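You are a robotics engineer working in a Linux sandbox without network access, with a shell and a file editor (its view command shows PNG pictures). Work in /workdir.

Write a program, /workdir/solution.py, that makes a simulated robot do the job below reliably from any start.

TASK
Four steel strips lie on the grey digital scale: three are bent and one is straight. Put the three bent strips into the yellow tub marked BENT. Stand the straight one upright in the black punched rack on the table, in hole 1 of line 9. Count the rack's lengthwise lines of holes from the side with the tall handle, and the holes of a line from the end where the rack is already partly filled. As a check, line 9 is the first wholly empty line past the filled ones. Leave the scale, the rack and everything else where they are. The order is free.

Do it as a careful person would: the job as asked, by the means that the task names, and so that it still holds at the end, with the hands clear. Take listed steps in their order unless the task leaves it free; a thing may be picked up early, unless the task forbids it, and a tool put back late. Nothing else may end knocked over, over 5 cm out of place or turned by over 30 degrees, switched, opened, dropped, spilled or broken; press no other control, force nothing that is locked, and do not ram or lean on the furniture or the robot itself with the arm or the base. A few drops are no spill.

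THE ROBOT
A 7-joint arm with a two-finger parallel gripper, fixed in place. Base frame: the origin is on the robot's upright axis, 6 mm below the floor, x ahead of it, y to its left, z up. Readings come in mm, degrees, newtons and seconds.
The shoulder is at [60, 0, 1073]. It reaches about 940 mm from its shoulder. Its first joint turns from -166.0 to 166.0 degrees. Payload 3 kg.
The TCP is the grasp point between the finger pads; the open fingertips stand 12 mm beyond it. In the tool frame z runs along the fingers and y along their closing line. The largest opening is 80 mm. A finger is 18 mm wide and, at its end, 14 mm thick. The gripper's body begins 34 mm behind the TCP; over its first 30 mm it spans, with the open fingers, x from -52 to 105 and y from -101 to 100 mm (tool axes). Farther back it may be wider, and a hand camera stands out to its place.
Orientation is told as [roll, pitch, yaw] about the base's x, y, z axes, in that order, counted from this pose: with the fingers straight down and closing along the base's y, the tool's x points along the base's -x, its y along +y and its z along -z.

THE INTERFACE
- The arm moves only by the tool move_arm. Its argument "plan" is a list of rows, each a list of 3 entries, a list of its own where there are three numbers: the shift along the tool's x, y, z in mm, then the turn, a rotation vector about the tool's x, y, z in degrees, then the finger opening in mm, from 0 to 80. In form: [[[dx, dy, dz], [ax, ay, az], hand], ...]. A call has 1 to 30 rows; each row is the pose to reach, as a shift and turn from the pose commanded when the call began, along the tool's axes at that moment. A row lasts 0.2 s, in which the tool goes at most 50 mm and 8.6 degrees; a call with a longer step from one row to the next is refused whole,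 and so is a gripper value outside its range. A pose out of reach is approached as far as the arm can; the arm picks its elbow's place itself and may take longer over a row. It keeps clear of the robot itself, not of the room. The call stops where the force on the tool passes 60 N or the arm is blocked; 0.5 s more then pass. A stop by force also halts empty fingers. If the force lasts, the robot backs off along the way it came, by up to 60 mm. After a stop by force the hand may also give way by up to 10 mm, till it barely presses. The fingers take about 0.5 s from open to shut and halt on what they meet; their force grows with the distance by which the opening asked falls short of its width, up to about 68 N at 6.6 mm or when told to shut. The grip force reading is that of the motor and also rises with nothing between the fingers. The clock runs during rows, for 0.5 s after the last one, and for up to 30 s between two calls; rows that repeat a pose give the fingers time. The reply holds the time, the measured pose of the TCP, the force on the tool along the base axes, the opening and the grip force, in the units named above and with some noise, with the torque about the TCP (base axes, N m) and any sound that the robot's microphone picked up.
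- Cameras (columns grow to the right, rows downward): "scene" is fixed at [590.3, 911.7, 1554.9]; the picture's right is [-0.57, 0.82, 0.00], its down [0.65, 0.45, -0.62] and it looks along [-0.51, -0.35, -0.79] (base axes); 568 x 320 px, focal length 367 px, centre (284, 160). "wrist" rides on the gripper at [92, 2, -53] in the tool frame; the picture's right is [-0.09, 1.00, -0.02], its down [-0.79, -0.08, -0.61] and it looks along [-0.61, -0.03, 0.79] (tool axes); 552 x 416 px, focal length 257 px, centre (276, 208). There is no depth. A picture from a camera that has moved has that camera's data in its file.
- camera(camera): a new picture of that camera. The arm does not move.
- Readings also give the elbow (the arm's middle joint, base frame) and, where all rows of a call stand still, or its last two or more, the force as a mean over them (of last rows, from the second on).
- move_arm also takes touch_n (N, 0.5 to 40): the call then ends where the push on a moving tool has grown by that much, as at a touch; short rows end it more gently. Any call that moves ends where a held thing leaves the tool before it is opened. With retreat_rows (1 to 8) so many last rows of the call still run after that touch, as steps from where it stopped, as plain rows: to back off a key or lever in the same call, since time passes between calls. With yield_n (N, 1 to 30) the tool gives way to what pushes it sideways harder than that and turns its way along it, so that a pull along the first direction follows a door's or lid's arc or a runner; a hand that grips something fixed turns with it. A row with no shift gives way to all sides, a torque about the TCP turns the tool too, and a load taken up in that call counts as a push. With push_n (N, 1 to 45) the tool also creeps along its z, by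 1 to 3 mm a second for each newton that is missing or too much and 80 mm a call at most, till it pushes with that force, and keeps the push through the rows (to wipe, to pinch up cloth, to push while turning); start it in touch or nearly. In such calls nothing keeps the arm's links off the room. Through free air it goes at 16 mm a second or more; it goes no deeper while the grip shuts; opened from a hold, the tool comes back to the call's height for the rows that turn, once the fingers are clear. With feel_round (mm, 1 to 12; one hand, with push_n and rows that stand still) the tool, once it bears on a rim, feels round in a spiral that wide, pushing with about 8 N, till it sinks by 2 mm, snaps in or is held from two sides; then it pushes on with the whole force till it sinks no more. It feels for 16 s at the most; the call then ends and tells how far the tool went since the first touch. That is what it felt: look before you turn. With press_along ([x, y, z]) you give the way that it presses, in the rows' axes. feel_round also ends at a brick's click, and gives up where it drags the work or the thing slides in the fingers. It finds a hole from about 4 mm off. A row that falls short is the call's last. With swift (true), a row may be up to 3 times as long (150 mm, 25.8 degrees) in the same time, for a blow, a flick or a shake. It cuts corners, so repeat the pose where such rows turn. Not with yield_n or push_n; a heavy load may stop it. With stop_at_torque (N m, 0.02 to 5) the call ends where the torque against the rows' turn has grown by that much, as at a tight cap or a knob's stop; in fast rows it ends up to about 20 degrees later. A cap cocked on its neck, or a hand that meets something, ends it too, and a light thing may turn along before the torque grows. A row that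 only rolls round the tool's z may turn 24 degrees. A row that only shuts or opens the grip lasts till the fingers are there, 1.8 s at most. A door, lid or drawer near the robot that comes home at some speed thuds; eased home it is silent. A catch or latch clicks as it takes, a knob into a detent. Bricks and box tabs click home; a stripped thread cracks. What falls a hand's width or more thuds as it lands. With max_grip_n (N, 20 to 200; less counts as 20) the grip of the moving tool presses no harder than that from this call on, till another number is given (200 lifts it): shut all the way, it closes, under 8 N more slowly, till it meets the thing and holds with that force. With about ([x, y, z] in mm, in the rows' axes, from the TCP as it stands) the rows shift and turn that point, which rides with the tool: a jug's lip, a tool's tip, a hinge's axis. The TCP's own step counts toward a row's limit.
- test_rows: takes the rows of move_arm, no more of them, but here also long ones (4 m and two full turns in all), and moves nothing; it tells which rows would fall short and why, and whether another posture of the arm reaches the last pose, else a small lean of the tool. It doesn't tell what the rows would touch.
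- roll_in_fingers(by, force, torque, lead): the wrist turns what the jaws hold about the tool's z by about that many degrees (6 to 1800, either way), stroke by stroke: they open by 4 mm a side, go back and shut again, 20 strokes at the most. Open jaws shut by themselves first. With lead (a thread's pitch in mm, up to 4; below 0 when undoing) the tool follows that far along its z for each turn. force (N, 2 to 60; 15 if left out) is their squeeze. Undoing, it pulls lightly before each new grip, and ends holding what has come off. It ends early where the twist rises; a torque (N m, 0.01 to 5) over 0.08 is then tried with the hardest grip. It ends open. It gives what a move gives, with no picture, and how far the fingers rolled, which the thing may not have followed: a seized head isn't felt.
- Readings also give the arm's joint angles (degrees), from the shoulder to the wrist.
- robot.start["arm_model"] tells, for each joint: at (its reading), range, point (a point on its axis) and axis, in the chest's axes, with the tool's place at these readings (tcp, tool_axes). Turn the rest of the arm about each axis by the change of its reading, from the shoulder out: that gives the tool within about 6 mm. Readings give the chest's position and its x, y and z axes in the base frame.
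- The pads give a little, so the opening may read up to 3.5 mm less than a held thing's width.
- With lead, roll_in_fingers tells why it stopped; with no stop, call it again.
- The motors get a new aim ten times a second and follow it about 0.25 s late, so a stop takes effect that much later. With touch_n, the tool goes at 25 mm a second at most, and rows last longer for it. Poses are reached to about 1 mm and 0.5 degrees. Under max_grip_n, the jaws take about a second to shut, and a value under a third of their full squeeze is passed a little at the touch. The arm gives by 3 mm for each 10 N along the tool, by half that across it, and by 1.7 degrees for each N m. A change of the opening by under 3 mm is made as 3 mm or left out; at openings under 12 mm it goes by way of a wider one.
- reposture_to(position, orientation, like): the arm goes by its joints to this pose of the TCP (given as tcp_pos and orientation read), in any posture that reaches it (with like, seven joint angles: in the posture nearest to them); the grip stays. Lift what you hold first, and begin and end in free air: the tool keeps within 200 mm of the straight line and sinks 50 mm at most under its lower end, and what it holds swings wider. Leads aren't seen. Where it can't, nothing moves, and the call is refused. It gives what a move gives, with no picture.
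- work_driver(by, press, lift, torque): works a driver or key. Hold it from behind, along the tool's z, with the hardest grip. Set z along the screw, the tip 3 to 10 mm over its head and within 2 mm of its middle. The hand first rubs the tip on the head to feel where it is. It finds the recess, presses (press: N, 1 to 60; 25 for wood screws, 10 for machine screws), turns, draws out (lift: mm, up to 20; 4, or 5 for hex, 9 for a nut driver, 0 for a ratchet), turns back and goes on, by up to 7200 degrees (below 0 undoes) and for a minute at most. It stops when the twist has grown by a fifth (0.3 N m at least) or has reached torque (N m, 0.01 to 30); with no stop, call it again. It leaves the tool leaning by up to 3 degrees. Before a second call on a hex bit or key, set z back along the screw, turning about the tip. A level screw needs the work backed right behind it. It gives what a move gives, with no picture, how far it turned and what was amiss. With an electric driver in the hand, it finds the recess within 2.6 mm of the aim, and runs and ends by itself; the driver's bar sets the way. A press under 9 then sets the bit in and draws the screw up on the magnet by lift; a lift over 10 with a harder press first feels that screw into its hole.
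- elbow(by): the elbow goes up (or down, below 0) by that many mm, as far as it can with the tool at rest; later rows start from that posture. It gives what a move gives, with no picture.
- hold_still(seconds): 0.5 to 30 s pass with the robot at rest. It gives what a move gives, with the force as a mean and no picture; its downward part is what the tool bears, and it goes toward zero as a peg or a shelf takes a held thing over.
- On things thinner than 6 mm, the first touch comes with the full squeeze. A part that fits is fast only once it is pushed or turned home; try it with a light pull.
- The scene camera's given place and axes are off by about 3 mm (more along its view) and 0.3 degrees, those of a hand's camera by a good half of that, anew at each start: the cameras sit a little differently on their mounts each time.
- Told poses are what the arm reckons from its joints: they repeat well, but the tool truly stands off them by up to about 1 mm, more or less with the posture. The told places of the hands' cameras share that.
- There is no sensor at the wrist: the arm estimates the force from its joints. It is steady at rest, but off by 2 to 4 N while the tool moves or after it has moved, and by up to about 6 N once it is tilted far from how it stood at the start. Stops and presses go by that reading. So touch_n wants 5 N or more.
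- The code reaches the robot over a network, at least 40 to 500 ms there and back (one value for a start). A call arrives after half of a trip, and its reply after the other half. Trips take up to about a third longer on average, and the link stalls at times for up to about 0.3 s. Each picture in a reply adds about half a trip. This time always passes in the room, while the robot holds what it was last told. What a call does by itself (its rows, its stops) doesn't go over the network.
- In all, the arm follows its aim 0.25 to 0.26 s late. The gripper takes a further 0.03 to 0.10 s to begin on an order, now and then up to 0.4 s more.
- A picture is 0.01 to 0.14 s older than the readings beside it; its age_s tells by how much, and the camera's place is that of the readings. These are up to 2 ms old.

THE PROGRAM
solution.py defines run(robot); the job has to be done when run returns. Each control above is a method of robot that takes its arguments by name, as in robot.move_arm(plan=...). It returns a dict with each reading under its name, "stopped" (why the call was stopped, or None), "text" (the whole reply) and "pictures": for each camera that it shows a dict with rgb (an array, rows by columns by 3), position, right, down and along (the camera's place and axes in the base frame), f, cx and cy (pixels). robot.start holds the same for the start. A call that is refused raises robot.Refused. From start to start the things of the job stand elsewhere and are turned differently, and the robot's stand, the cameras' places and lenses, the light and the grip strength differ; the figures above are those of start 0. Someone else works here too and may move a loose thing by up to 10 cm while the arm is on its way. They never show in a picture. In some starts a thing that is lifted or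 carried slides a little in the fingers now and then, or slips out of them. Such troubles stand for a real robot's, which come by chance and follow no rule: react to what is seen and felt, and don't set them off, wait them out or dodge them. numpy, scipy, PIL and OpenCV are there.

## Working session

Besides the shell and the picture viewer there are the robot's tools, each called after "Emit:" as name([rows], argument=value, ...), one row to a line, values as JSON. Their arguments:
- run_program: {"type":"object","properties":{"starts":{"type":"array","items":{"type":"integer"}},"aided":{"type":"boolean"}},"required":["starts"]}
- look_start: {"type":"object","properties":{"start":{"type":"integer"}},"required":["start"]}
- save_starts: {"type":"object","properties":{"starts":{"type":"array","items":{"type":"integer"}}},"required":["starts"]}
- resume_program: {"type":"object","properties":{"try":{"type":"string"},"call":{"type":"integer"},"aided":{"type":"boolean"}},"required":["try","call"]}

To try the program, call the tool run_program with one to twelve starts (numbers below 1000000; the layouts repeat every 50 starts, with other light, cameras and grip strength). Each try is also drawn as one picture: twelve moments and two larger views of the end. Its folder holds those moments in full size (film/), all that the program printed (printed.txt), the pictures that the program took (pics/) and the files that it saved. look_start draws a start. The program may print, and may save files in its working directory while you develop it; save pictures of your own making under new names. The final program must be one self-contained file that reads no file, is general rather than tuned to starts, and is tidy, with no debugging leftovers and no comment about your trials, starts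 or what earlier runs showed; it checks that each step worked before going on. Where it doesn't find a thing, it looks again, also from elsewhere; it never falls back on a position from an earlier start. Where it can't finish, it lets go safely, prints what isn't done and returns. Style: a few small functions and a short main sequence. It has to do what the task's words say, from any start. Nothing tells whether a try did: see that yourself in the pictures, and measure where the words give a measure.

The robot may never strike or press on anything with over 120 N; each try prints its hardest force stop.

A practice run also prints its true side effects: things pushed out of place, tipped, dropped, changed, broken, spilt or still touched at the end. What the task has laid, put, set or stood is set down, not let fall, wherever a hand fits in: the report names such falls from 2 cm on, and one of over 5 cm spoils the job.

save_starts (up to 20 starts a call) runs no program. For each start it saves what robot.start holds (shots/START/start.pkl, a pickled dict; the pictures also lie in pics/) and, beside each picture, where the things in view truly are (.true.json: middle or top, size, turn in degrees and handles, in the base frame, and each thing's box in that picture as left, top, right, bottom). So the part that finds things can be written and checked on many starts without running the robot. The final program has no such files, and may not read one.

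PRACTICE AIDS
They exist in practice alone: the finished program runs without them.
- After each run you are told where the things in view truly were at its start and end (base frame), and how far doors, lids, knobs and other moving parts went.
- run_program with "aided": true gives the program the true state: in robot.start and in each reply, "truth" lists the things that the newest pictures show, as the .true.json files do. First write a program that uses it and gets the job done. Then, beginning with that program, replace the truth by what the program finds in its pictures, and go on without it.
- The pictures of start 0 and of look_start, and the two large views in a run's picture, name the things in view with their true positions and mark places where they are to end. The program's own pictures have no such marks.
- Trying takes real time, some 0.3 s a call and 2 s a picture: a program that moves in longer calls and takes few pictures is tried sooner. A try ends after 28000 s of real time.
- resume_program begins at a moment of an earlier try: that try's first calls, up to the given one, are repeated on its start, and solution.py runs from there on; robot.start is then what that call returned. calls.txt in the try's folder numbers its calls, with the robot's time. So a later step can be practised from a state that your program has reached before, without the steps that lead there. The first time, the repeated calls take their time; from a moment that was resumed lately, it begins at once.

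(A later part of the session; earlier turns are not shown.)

```bash
cd /workdir && python3 -c "
import json,glob,pickle,cv2,numpy as np
S=[40,47,50,54,59,68,77,100]
for s in S:
    s=f'shots/{s}'
    d=pickle.load(open(s+'/start.pkl','rb'))
    print(s,d['tcp_pos'],d['orientation'],d['joint angles'],d['chest position'])
    for c,p in d['pictures'].items(): print('  ',c,p['position'],p['along'],p['f'])
    for t in json.load(open(s+'/pics/000_scene.true.json'))['things']:
        if t['name']!='steel strip': print('    ',t['name'],t.get('centre',t.get('top')),t.get('size'),t.get('yaw'),t.get('tilt'))
ims=[];ws=[]
for s in S:
    d=pickle.load(open(f'shots/{s}/start.pkl','rb'))
    ims.append(cv2.resize(d['pictures']['scene']['rgb'][...,::-1],None,fx=1.3,fy=1.3,interpolation=cv2.INTER_CUBIC))
cv2.imwrite('tmp/scenes.png',np.vstack([np.hstack(ims[i:i+2]) for i in (0,2,4,6)]))
"
```

```text
shots/40 [-100.5, 458.7, 1076.6] [-0.1, 0.0, 0.1] [75.4, -12.7, 32.2, 129.7, 7.7, 61.3, 103.2] [0.1, -0.0, 1073.0]
   scene [ 640.3  609.7 1536. ] [-0.6122 -0.1705 -0.7721] 366.1
   wrist [-184.2  460.6 1127.8] [ 0.5557 -0.0148 -0.8313] 270.5
     fallen strip [294.0, 503.0, 770.0] [64.0, 5.0, 2.0] 143.0 0
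     next free hole in row nine [335.0, 647.0, 758.0] [8.0, 8.0] 47.0 None
     bent strip [207.0, 410.0, 770.0] [61.0, 12.0, 2.0] -38.0 0
     reject tub [45.0, 659.0, 776.0] [150.0, 105.0, 50.0] 35.0 0
     bent strip [230.0, 439.0, 770.0] [58.0, 18.0, 2.0] 130.0 0
     bent strip [257.0, 468.0, 770.0] [61.0, 14.0, 2.0] -70.0 0
     digital scale tare button [81.0, 539.0, 770.0] None None None
     digital scale [181.0, 517.0, 760.0] [170.0, 220.0, 18.0] -135.0 0
shots/47 [-97.7, 420.6, 1057.4] [0.0, 0.0, 0.0] [85.4, -17.5, 24.0, 138.1, 8.3, 58.3, 104.0] [-0.1, -0.1, 1073.0]
   scene [ 545.9  993.4 1436.5] [-0.5437 -0.5138 -0.6636] 378.5
   wrist [-184.1  414.6 1107. ] [ 0.6121 -0.0405 -0.7897] 249.9
     fallen strip [135.0, 500.0, 771.0] [64.0, 5.0, 2.0] 51.0 0
     next free hole in row nine [318.0, 684.0, 759.0] [8.0, 8.0] 50.0 None
     bent strip [162.0, 455.0, 771.0] [61.0, 12.0, 2.0] -96.0 0
     reject tub [-2.0, 674.0, 777.0] [150.0, 105.0, 50.0] 124.0 0
     bent strip [174.0, 611.0, 771.0] [58.0, 18.0, 2.0] -82.0 0
     bent strip [227.0, 538.0, 771.0] [61.0, 14.0, 2.0] -104.0 0
     digital scale tare button [74.0, 548.0, 771.0] None None None
     digital scale [175.0, 533.0, 761.0] [170.0, 220.0, 18.0] -131.0 0
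shots/50 [443.8, 295.1, 1082.0] [0.0, 0.0, 0.0] [37.1, -11.3, 0.4, 129.7, 0.1, 61.6, 37.5] [0.1, 0.0, 1072.9]
   scene [-296.   634.6 1591.3] [ 0.6217 -0.0638 -0.7807] 396.9
   wrist [ 358.8  292.1 1135.6] [ 0.5937  0.0374 -0.8039] 263.9
     fallen strip [228.0, 666.0, 775.0] [64.0, 5.0, 2.0] -36.0 0
     next free hole in row nine [389.0, 731.0, 763.0] [8.0, 8.0] 43.0 None
     bent strip [330.0, 614.0, 775.0] [61.0, 12.0, 2.0] -55.0 0
     reject tub [51.0, 777.0, 781.0] [150.0, 105.0, 50.0] 136.0 0
     bent strip [172.0, 605.0, 775.0] [58.0, 18.0, 2.0] -2.0 0
     bent strip [284.0, 557.0, 775.0] [61.0, 14.0, 2.0] 15.0 0
shots/54 [407.6, 263.2, 1076.2] [0.0, 0.0, 0.0] [34.6, -19.5, 2.3, 138.7, 0.9, 60.8, 36.4] [0.1, -0.0, 1073.1]
   scene [-520.8  492.  1811.2] [ 0.6382 -0.0008 -0.7699] 439.6
   wrist [ 323.2  257.7 1126.3] [ 0.5542  0.0332 -0.8318] 252.6
     fallen strip [302.0, 525.0, 761.0] [64.0, 5.0, 2.0] -150.0 0
     next free hole in row nine [409.0, 610.0, 749.0] [8.0, 8.0] 40.0 None
     bent strip [200.0, 497.0, 761.0] [61.0, 12.0, 2.0] -15.0 0
     reject tub [64.0, 666.0, 767.0] [150.0, 105.0, 50.0] -55.0 0
     bent strip [297.0, 410.0, 761.0] [58.0, 18.0, 2.0] 100.0 0
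     bent strip [272.0, 470.0, 761.0] [61.0, 14.0, 2.0] 17.0 0
     digital scale [245.0, 496.0, 751.0] [170.0, 220.0, 18.0] -132.0 0
shots/59 [337.5, 446.6, 1087.1] [0.0, 0.0, 0.0] [58.0, -4.4, 0.1, 121.3, 0.0, 63.1, 58.2] [0.1, -0.2, 1073.1]
   scene [-414.8  429.2 1461.5] [ 0.7214  0.1437 -0.6775] 439.6
   wrist [ 248.   440.9 1138.9] [ 0.5013 -0.0221 -0.865 ] 299.9
     fallen strip [192.0, 616.0, 770.0] [64.0, 5.0, 2.0] -31.0 0
     next free hole in row nine [286.0, 731.0, 758.0] [8.0, 8.0] 50.0 None
     bent strip [202.0, 644.0, 770.0] [61.0, 12.0, 2.0] -29.0 0
     reject tub [-4.0, 722.0, 776.0] [150.0, 105.0, 50.0] 43.0 0
     bent strip [111.0, 642.0, 770.0] [58.0, 18.0, 2.0] -48.0 0
     bent strip [202.0, 523.0, 770.0] [61.0, 14.0, 2.0] 179.0 0
     digital scale [152.0, 597.0, 760.0] [170.0, 220.0, 18.0] -129.0 0
shots/68 [-63.0, 481.4, 1038.6] [0.0, 0.0, 0.0] [33.1, -18.3, 68.2, 130.5, 20.1, 58.1, 89.3] [0.2, -0.1, 1073.2]
   scene [ 621.9  605.4 1533.4] [-0.596  -0.0639 -0.8005] 387.3
   wrist [-148.6  480.3 1093.5] [ 0.4966  0.0255 -0.8677] 286.5
     fallen strip [227.0, 560.0, 771.0] [64.0, 5.0, 2.0] 132.0 0
     next free hole in row nine [346.0, 738.0, 759.0] [8.0, 8.0] 46.0 None
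     bent strip [278.0, 618.0, 771.0] [61.0, 12.0, 2.0] 107.0 0
     reject tub [65.0, 745.0, 777.0] [150.0, 105.0, 50.0] 47.0 0
     bent strip [162.0, 644.0, 771.0] [58.0, 18.0, 2.0] -79.0 0
     bent strip [223.0, 637.0, 771.0] [61.0, 14.0, 2.0] -121.0 0
     digital scale tare button [102.0, 624.0, 771.0] None None None
     digital scale [204.0, 619.0, 761.0] [170.0, 220.0, 18.0] -126.0 0
shots/77 [417.4, -2.3, 1019.0] [0.0, 0.0, 0.0] [0.4, -30.4, -0.7, 156.7, -0.5, 53.7, 0.0] [0.0, -0.1, 1073.1]
   scene [  16.5  542.2 1512.6] [ 0.5843 -0.3526 -0.731 ] 415.2
   wrist [ 331.7   -7.  1069.8] [ 0.4971  0.008  -0.8676] 265.3
     fallen strip [513.0, 253.0, 765.0] [64.0, 5.0, 2.0] -82.0 0
     next free hole in row nine [711.0, 242.0, 753.0] [8.0, 8.0] 4.0 None
     bent strip [517.0, 191.0, 765.0] [61.0, 12.0, 2.0] 46.0 0
     reject tub [469.0, 504.0, 771.0] [150.0, 105.0, 50.0] 96.0 0
     bent strip [468.0, 253.0, 765.0] [58.0, 18.0, 2.0] 26.0 0
     bent strip [586.0, 273.0, 765.0] [61.0, 14.0, 2.0] 18.0 0
     digital scale [522.0, 268.0, 755.0] [170.0, 220.0, 18.0] -164.0 0
     digital scale tare button [445.0, 335.0, 765.0] None None None
shots/100 [23.3, 517.7, 1072.1] [0.0, 0.1, 0.1] [57.5, -6.0, 35.7, 124.1, 4.1, 60.8, 91.0] [-0.2, -0.1, 1073.1]
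   scene [ 820.8  821.8 1349.3] [-0.7787 -0.2677 -0.5674] 376.5
   wrist [ -67.7  518.8 1123.5] [ 0.4982 -0.0361 -0.8663] 256.5
     fallen strip [228.0, 666.0, 775.0] [64.0, 5.0, 2.0] -36.0 0
     next free hole in row nine [389.0, 731.0, 763.0] [8.0, 8.0] 43.0 None
     bent strip [330.0, 614.0, 775.0] [61.0, 12.0, 2.0] -55.0 0
     reject tub [51.0, 777.0, 781.0] [150.0, 105.0, 50.0] 136.0 0
     bent strip [172.0, 605.0, 775.0] [58.0, 18.0, 2.0] -2.0 0
     bent strip [284.0, 557.0, 775.0] [61.0, 14.0, 2.0] 15.0 0
     digital scale tare button [142.0, 630.0, 776.0] None None None
     digital scale [242.0, 613.0, 765.0] [170.0, 220.0, 18.0] -132.0 0
```

View /workdir/tmp/scenes.png

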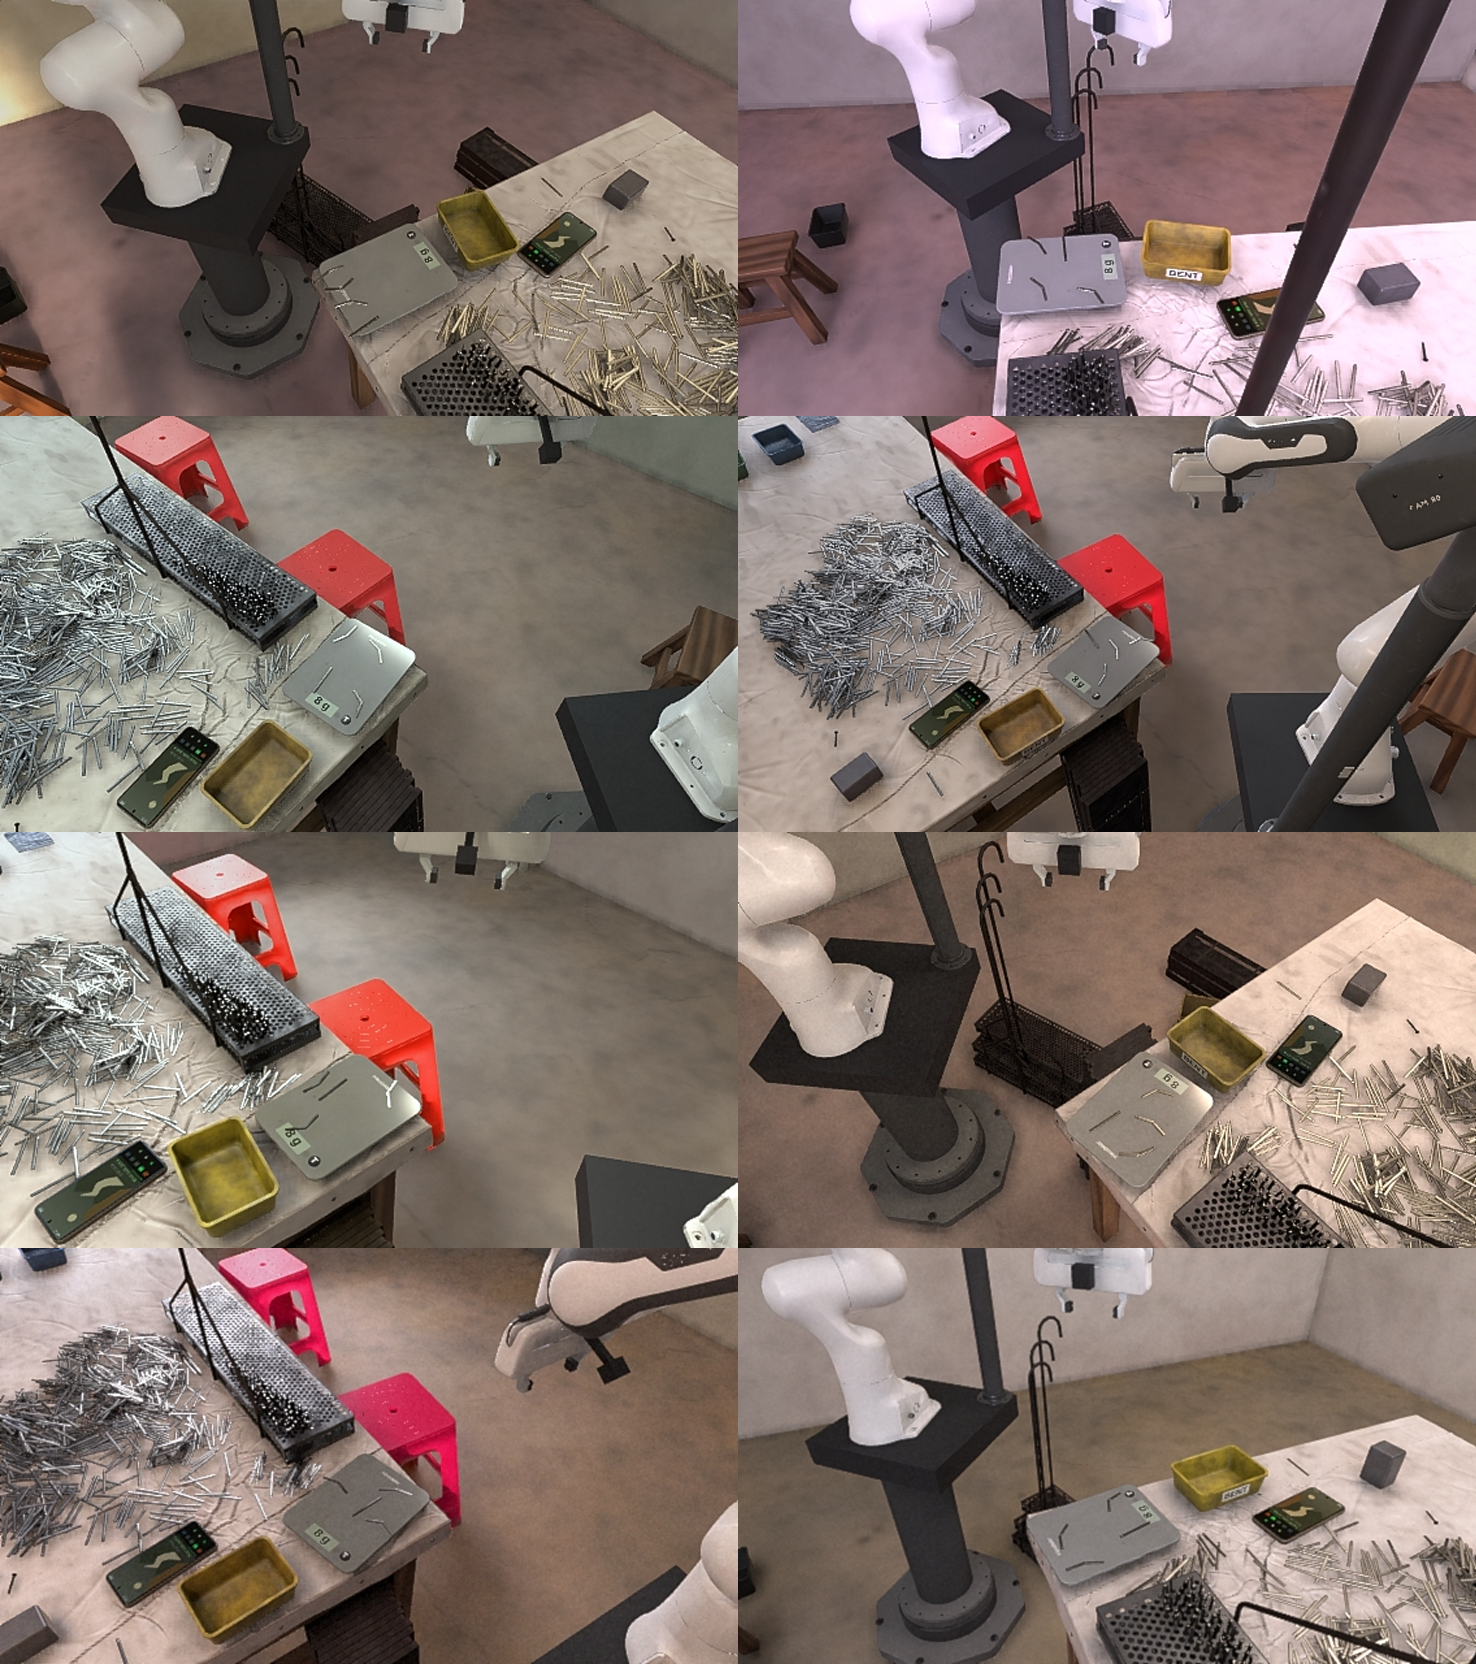

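```bash
cd /workdir && mkdir -p dev && cat > dev/base.py <<'EOF'
import numpy as np, cv2, pickle, time
from scipy.spatial.transform import Rotation as Rot
R0 = np.diag([-1., 1., -1.])
UP = np.array([0, 0, 1.])
def hdir(a):
    a = np.radians(a); return np.array([np.cos(a), np.sin(a), 0.])
def tool(az, tilt):
    """camera side (tool x) toward azimuth az, raised by tilt"""
    h = hdir(az); t = np.radians(tilt)
    x = h*np.cos(t) + UP*np.sin(t); z = h*np.sin(t) - UP*np.cos(t)
    return np.column_stack([x, np.cross(z, x), z])
class Arm:
    def __init__(s, robot):
        s.robot = robot; s.take(robot.start); s.hand = 80 if robot.start['gripper_width']>70 else robot.start['gripper_width']; s.n = 0
        w = robot.start['pictures'].get('wrist') or robot.camera(camera='wrist')['pictures']['wrist']
        s.cam_p = s.R.T @ (w['position'] - s.p)
        s.cam_R = s.R.T @ np.column_stack([w['right'], w['down'], w['along']])
    def take(s, r):
        if 'tcp_pos' in r:
            s.last = r; s.p = np.array(r['tcp_pos'], float)
            s.R = Rot.from_euler('xyz', r['orientation'], degrees=True).as_matrix() @ R0
        return r
    def go(s, p, R=None, hand=None, step=40, turn=8, settle=1, **kw):
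        R = s.R if R is None else R
        if hand is not None: s.hand = hand
        d = s.R.T @ (np.array(p) - s.p); a = Rot.from_matrix(s.R.T @ R).as_rotvec(degrees=True)
        n = int(max(1, np.ceil(np.linalg.norm(d)/step), np.ceil(np.linalg.norm(a)/turn)))
        rows = [[list(map(float, d*k/n)), list(map(float, a*k/n)), float(s.hand)] for k in range(1, n+1)]
        rows += [rows[-1]]*settle
        t = time.time()
        r = s.take(s.robot.move_arm(plan=rows[:30], **kw))
        print('go', np.round(p,1), 'err', np.round(s.p-p,1), round(np.degrees(Rot.from_matrix(s.R.T@R).magnitude()),2), r['stopped'], 'F', r['wrist_force'], 'w', r['gripper_width'], r['gripper_force'], 'q', r['joint angles'], list(r['pictures']), 't', r['clock'], round(time.time()-t,1))
        if n > 30 and not r['stopped']: return s.go(p, R, hand, step, turn, settle, **kw)
        return r
    def snap(s, name, cam='wrist'):
        t = time.time()
        r = s.take(s.robot.camera(camera=cam)); pic = dict(r['pictures'][cam])
        pic.update(tcp=s.p.copy(), R=s.R.copy(), truth=r.get('truth'), width=s.last['gripper_width'])
        pickle.dump(pic, open(f'{s.n:02d}_{name}.pkl', 'wb')); s.n += 1
        print('snap', name, round(time.time()-t,1))
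        return pic
    def cam_to(s, c, R, **kw):
        return s.go(np.array(c) - R @ s.cam_p, R, **kw)
def find(truth, name):
    return [t for t in truth if t['name'] == name]
EOF
cat > dev/e1.py <<'EOF'
def run(robot):
    a = Arm(robot); T = robot.start['truth']
    print(type(T), T)
    sc = find(T, 'digital scale')[0]; hole = find(T, 'next free hole in row nine')[0]; tub = find(T, 'reject tub')[0]
    S = np.array(sc['centre']) + [0,0,9]; H = np.array(hole['top']); u = hole['yaw']
    a.cam_to(S + [0,0,300] - 100*hdir(u), tool(u+180, 0)); print(a.last['text']); a.snap('scale_a')
    a.cam_to(S + [0,0,280], tool(u+90, 20)); a.snap('scale_b')
    a.cam_to(S + [0,0,260], tool(u, 33)); a.snap('scale_c'); a.snap('sc', 'scene')
    a.cam_to(S + [0,0,180], tool(u, 33)); a.snap('scale_d')
    a.cam_to(H + [0,0,280], tool(u, 33)); a.snap('rack_a')
    a.cam_to(H + [0,0,215], tool(u, 33)); a.snap('rack_b'); a.snap('sc', 'scene')
    a.cam_to(H + [0,0,215] - 60*hdir(u), tool(u, 45)); a.snap('rack_c')
    a.cam_to(H + [0,0,215] - 60*hdir(u+90), tool(u, 45)); a.snap('rack_d')
    a.go(H + [0,0,150], tool(u, 65)); a.snap('rack_e'); a.snap('sc', 'scene')
    a.go(H + [0,0,150], tool(u+45, 65)); a.snap('rack_f'); a.snap('sc', 'scene')
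    a.go(H + [0,0,150], tool(u+90, 65)); a.snap('rack_g'); a.snap('sc', 'scene')
    a.go(S + [0,0,250], tool(u+90, 0)); a.snap('sc', 'scene')
    a.go(S + [0,0,250], tool(u+90, 0), hand=5, settle=4); a.snap('shut')
EOF
cat dev/base.py dev/e1.py > solution.py
```

```text
(no output)
```

Emit:
run_program(starts=[50], aided=true)

```text
start 50: the program crashed; ended at 0 s after 0 calls; force stops 0; side effects: none; picture: runs/005_start50/film.png
truly, at the start (base frame, mm): fallen strip middle [228.0, 666.0, 775.0], turned -36.0 degrees; next free hole in row nine top [389.0, 731.0, 763.0], turned 43.0 degrees; bent strip middle [330.0, 614.0, 775.0], turned -55.0 degrees; reject tub middle [51.0, 777.0, 781.0], turned 136.0 degrees; bent strip middle [172.0, 605.0, 775.0], turned -2.0 degrees; bent strip middle [284.0, 557.0, 775.0], turned 15.0 degrees
truly, at the end (base frame, mm): fallen strip middle [228.0, 666.0, 775.0], turned -36.0 degrees; next free hole in row nine top [389.0, 731.0, 763.0], turned 43.0 degrees; bent strip middle [330.0, 614.0, 775.0], turned -55.0 degrees; reject tub middle [51.0, 777.0, 781.0], turned 136.0 degrees; bent strip middle [172.0, 605.0, 775.0], turned -2.0 degrees; bent strip middle [284.0, 557.0, 775.0], turned 15.0 degrees
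<class 'list'> [{'name': 'fallen strip', 'centre': [228.0, 666.0, 775.0], 'size': [64.0, 5.0, 2.0], 'yaw': -36.0, 'tilt': 0, 'foot_top_z': [774.0, 776.0]}, {'name': 'next free hole in row nine', 'top': [389.0, 731.0, 763.0], 'size': [8.0, 8.0], 'yaw': 43.0}, {'name': 'bent strip', 'centre': [330.0, 614.0, 775.0], 'size': [61.0, 12.0, 2.0], 'yaw': -55.0, 'tilt': 0, 'foot_top_z': [774.0, 776.0]}, {'name': 'reject tub', 'centre': [51.0, 777.0, 781.0], 'size': [150.0, 105.0, 50.0], 'yaw': 136.0, 'tilt': 0, 'foot_top_z': [756.0, 806.0]}, {'name': 'bent strip', 'centre': [172.0, 605.0, 775.0], 'size': [58.0, 18.0, 2.0], 'yaw': -2.0, 'tilt': 0, 'foot_top_z': [774.0, 776.0]}, {'name': 'bent strip', 'centre': [284.0, 557.0, 775.0], 'size': [61.0, 14.0, 2.0], 'yaw': 15.0, 'tilt': 0, 'foot_top_z': [774.0, 776.0]}]
Traceback (most recent call last):
  File "solution.py", line 49, in run
    sc = find(T, 'digital scale')[0]; hole = find(T, 'next free hole in row nine')[0]; tub = find(T, 'reject tub')[0]
         ~~~~~~~~~~~~~~~~~~~~~~~~^^^
IndexError: list index out of range
```

```bash
cd /workdir; ls -R | grep -v shots | head -100
```

```text
.:
dev
pics
runs
solution.py
start0
tmp

./dev:
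base.py
e1.py

./pics:

./runs:
005_start50

./runs/005_start50:
film
film.png
pics
printed.txt
solution.py

./runs/005_start50/film:
00_0s.png
01_0s.png
02_0s.png
03_0s.png
04_0s.png
05_0s.png
06_0s.png
07_0s.png
08_0s.png
09_0s.png
10_0s.png
11_0s.png

./runs/005_start50/pics:
000_scene.json
000_scene.png
000_wrist.json
000_wrist.png

0
100
18
27
37
4
40
47
50
54
59
68
77
9

pics
start.pkl

000_scene.json
000_scene.png
000_scene.true.json
000_wrist.json
000_wrist.png
000_wrist.true.json

pics
start.pkl

000_scene.json
000_scene.png
000_scene.true.json
000_wrist.json
000_wrist.png
000_wrist.true.json

pics
start.pkl

000_scene.json
000_scene.png
000_scene.true.json
000_wrist.json
000_wrist.png
000_wrist.true.json

pics
start.pkl

000_scene.json
000_scene.png
000_scene.true.json
000_wrist.json
000_wrist.png
000_wrist.true.json

pics
```

```bash
cd /workdir && python3 - <<'EOF'
s=open('dev/e1.py').read()
s=s.replace("    print(type(T), T)\n","").replace("sc = find(T, 'digital scale')[0];","sc = {'centre':[242,613,765]};").replace("; tub = find(T, 'reject tub')[0]","")
open('dev/e1.py','w').write(s)
EOF
cat dev/base.py dev/e1.py > solution.py
```

```text
(no output)
```

Emit:
run_program(starts=[50], aided=true)

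```text
start 50: the program ran to its end; ended at 34 s after 31 calls; force stops 0; side effects: none; picture: runs/006_start50/film.png
truly, at the start (base frame, mm): fallen strip middle [228.0, 666.0, 775.0], turned -36.0 degrees; next free hole in row nine top [389.0, 731.0, 763.0], turned 43.0 degrees; bent strip middle [330.0, 614.0, 775.0], turned -55.0 degrees; reject tub middle [51.0, 777.0, 781.0], turned 136.0 degrees; bent strip middle [172.0, 605.0, 775.0], turned -2.0 degrees; bent strip middle [284.0, 557.0, 775.0], turned 15.0 degrees
truly, at the end (base frame, mm): fallen strip middle [228.0, 666.0, 775.0], turned -36.0 degrees; next free hole in row nine top [389.0, 731.0, 763.0], turned 43.0 degrees; bent strip middle [330.0, 614.0, 775.0], turned -55.0 degrees; reject tub middle [51.0, 777.0, 781.0], turned 136.0 degrees; bent strip middle [172.0, 605.0, 775.0], turned -2.0 degrees; bent strip middle [284.0, 557.0, 775.0], turned 15.0 degrees; digital scale middle [242.0, 613.0, 765.0], turned -132.0 degrees; digital scale tare button middle [142.0, 630.0, 776.0], slid to -0.0 (shut 0.0, open 2.0); steel strip middle [287.0, 752.0, 771.0], turned 159.0 degrees; steel strip middle [321.0, 712.0, 759.0], turned 151.0 degrees; steel strip middle [298.0, 747.0, 769.0], turned -174.0 degrees; steel strip middle [326.0, 706.0, 757.0], turned 148.0 degrees; steel strip middle [299.0, 747.0, 767.0], turned -176.0 degrees; steel strip middle [374.0, 746.0, 795.0], turned -47.0 degrees; steel strip middle [362.0, 758.0, 795.0], turned -102.0 degrees; steel strip middle [298.0, 732.0, 757.0], turned 176.0 degrees
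truly, parts that move: digital scale tare button slides from 0 (shut) to 2 (open) mm: -0 at the start, -0 to -0 on the way, -0 at the end
104.3, -7.0, 59.6, 35.9] [] t 2.9 2.1
clock: 2.9
tcp_pos: [228.6, 605.1, 1020.4]
orientation: [-0.1, 0.0, 43.1]
wrist_force: [-1.9, 0.6, 2.4]
wrist_torque: [-0.13, -0.36, -0.06]
gripper_width: 79.9
gripper_force: 0.1
joint angles: [55.9, 17.4, 20.3, 104.3, -7.0, 59.6, 35.9]
elbow: [130.0, 154.9, 1351.9]
joints allow a turn about the tool's z of: [90.0, -270.0]
chest position: [0.1, 0.0, 1072.9]
chest axes: [[1.0, 0.0001, 0.0], [-0.0001, 1.0, 0.0], [0.0, 0.0, 1.0]]
snap scale_a 0.8
go [286.2 570.  974.6] err [ 0.3 -0.1 -0.1] 0.36 None F [-0.4, 1.0, 0.7] w 79.9 0.0 q [51.7, 14.9, 13.7, 117.1, 22.7, 43.1, 95.9] [] t 6.6 2.5
snap scale_b 0.9
go [213.3 582.1 942.8] err [33.9 -6.  13.8] 41.12 None F [-1.4, 0.6, 1.3] w 79.9 0.1 q [138.4, 28.6, -65.0, 126.9, 68.1, 25.6, 118.7] [] t 10.2 2.5
snap scale_c 0.7
snap sc 0.6
go [213.3 582.1 862.8] err [32.6 -5.9 93.2] 40.57 None F [-0.6, 1.4, 2.4] w 79.9 0.1 q [139.3, 29.5, -65.9, 126.8, 69.1, 26.0, 119.0] [] t 12.6 1.4
snap scale_d 0.7
go [360.3 700.1 951.8] err [-114.5 -123.8    4.2] 40.63 None F [-0.2, 1.5, 2.3] w 79.9 0.1 q [139.3, 29.5, -65.9, 126.8, 69.0, 26.0, 119.0] [] t 13.9 0.8
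snap rack_a 0.7
go [360.3 700.1 886.8] err [-114.5 -123.8   69.2] 40.63 None F [-0.6, 1.4, 2.5] w 79.9 0.2 q [139.3, 29.5, -65.9, 126.8, 69.0, 26.0, 119.0] [] t 15.3 0.9
snap rack_b 0.7
snap sc 0.6
go [330.9 672.7 880. ] err [-85.1 -96.4  76. ] 43.57 None F [-0.6, 1.5, 2.6] w 79.9 0.0 q [139.3, 29.5, -65.9, 126.8, 69.0, 26.0, 119.0] [] t 17.0 0.8
snap rack_c 0.7
go [415.7 669.8 880. ] err [-121.3  -66.6   55.2] 31.38 None F [-0.9, 2.9, 1.4] w 79.9 0.2 q [134.3, 45.6, -66.1, 118.8, 87.4, 28.7, 118.7] [] t 18.6 1.1
snap rack_d 0.7
go [389. 731. 913.] err [ 0.  -0.1 -0.6] 0.3 None F [-2.1, 2.0, 0.6] w 79.9 0.1 q [106.1, 73.6, -49.8, 65.9, 137.0, -10.8, 103.2] [] t 21.2 1.7
snap rack_e 1.0
snap sc 0.6
go [389. 731. 913.] err [ 0.2 -0.1  0.1] 0.24 None F [-2.7, 2.7, 1.6] w 79.9 0.1 q [113.8, 74.0, -68.8, 93.0, 147.6, 55.8, 80.5] [] t 24.1 1.7
snap rack_f 0.8
snap sc 0.7
go [389. 731. 913.] err [ 0.6  0.  -0.3] 0.5 None F [-1.9, 1.9, 1.9] w 79.9 0.1 q [89.7, 80.5, -70.9, 68.2, 134.4, 100.0, 69.9] [] t 27.0 1.8
snap rack_g 0.8
snap sc 0.7
go [ 242  613 1024] err [-0.2 -0.5 -0.2] 0.32 None F [-0.6, -0.2, 2.0] w 79.9 0.2 q [134.6, 55.4, -84.2, 97.7, 56.3, 80.9, 88.6] [] t 31.2 2.8
snap sc 0.7
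go [ 242  613 1024] err [-0.2  0.4 -0.2] 0.33 None F [-0.8, 0.6, 2.9] w 4.1 0.0 q [134.7, 55.6, -84.3, 97.5, 56.2, 80.8, 88.7] [] t 33.3 1.4
snap shut 0.7
```

```bash
cd /workdir; ls runs/* 
```

```text
runs/005_start50:
film
film.png
pics
printed.txt
solution.py

runs/006_start50:
00_scale_a.pkl
01_scale_b.pkl
02_scale_c.pkl
03_sc.pkl
04_scale_d.pkl
05_rack_a.pkl
06_rack_b.pkl
07_sc.pkl
08_rack_c.pkl
09_rack_d.pkl
10_rack_e.pkl
11_sc.pkl
12_rack_f.pkl
13_sc.pkl
14_rack_g.pkl
15_sc.pkl
16_sc.pkl
17_shut.pkl
calls.txt
film
film.png
pics
printed.txt
solution.py
```

```bash
cd /workdir && cat > dev/mont.py <<'EOF'
import sys, pickle, cv2, numpy as np
def load(f):
    if f.endswith('.pkl'): return np.ascontiguousarray(pickle.load(open(f,'rb'))['rgb'][...,::-1])
    return cv2.imread(f)
def mont(ims, cols, k, out, names=None):
    ims=[cv2.resize(i,None,fx=k,fy=k,interpolation=cv2.INTER_CUBIC if k>1 else cv2.INTER_AREA) for i in ims]
    h=max(i.shape[0] for i in ims); w=max(i.shape[1] for i in ims)
    rows=(len(ims)+cols-1)//cols
    M=np.zeros((rows*h,cols*w,3),np.uint8)
    for n,i in enumerate(ims):
        if i.ndim==2: i=cv2.cvtColor(i,cv2.COLOR_GRAY2BGR)
        if names: cv2.putText(i,names[n],(4,14),0,0.5,(0,255,255),1)
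        M[n//cols*h:n//cols*h+i.shape[0], n%cols*w:n%cols*w+i.shape[1]]=i
    cv2.imwrite(out,M)
if __name__=='__main__':
    fs=sys.argv[4:]
    mont([load(f) for f in fs], int(sys.argv[2]), float(sys.argv[3]), sys.argv[1], [f.split('/')[-1] for f in fs])
EOF
cd runs/006_start50; python3 ../../dev/mont.py ../../tmp/a.png 2 1.6 00_*.pkl 01_*.pkl 10_*.pkl 12_*.pkl 14_*.pkl 17_*.pkl;  python3 ../../dev/mont.py ../../tmp/b.png 2 1.6 11_*.pkl 13_*.pkl 15_*.pkl 16_*.pkl; head -5 calls.txt | cut -c1-300; ls pics
```

```text
1 2.9 s move_arm
2 3.1 s camera
3 6.6 s move_arm
4 6.8 s camera
5 10.2 s move_arm
000_scene.json
000_scene.png
000_wrist.json
000_wrist.png
002_wrist.json
002_wrist.png
005_wrist.json
005_wrist.png
007_wrist.json
007_wrist.png
008_scene.json
008_scene.png
010_wrist.json
010_wrist.png
012_wrist.json
012_wrist.png
014_wrist.json
014_wrist.png
015_scene.json
015_scene.png
017_wrist.json
017_wrist.png
019_wrist.json
019_wrist.png
022_wrist.json
022_wrist.png
023_scene.json
023_scene.png
025_wrist.json
025_wrist.png
026_scene.json
026_scene.png
028_wrist.json
028_wrist.png
029_scene.json
029_scene.png
031_scene.json
031_scene.png
033_wrist.json
033_wrist.png
```

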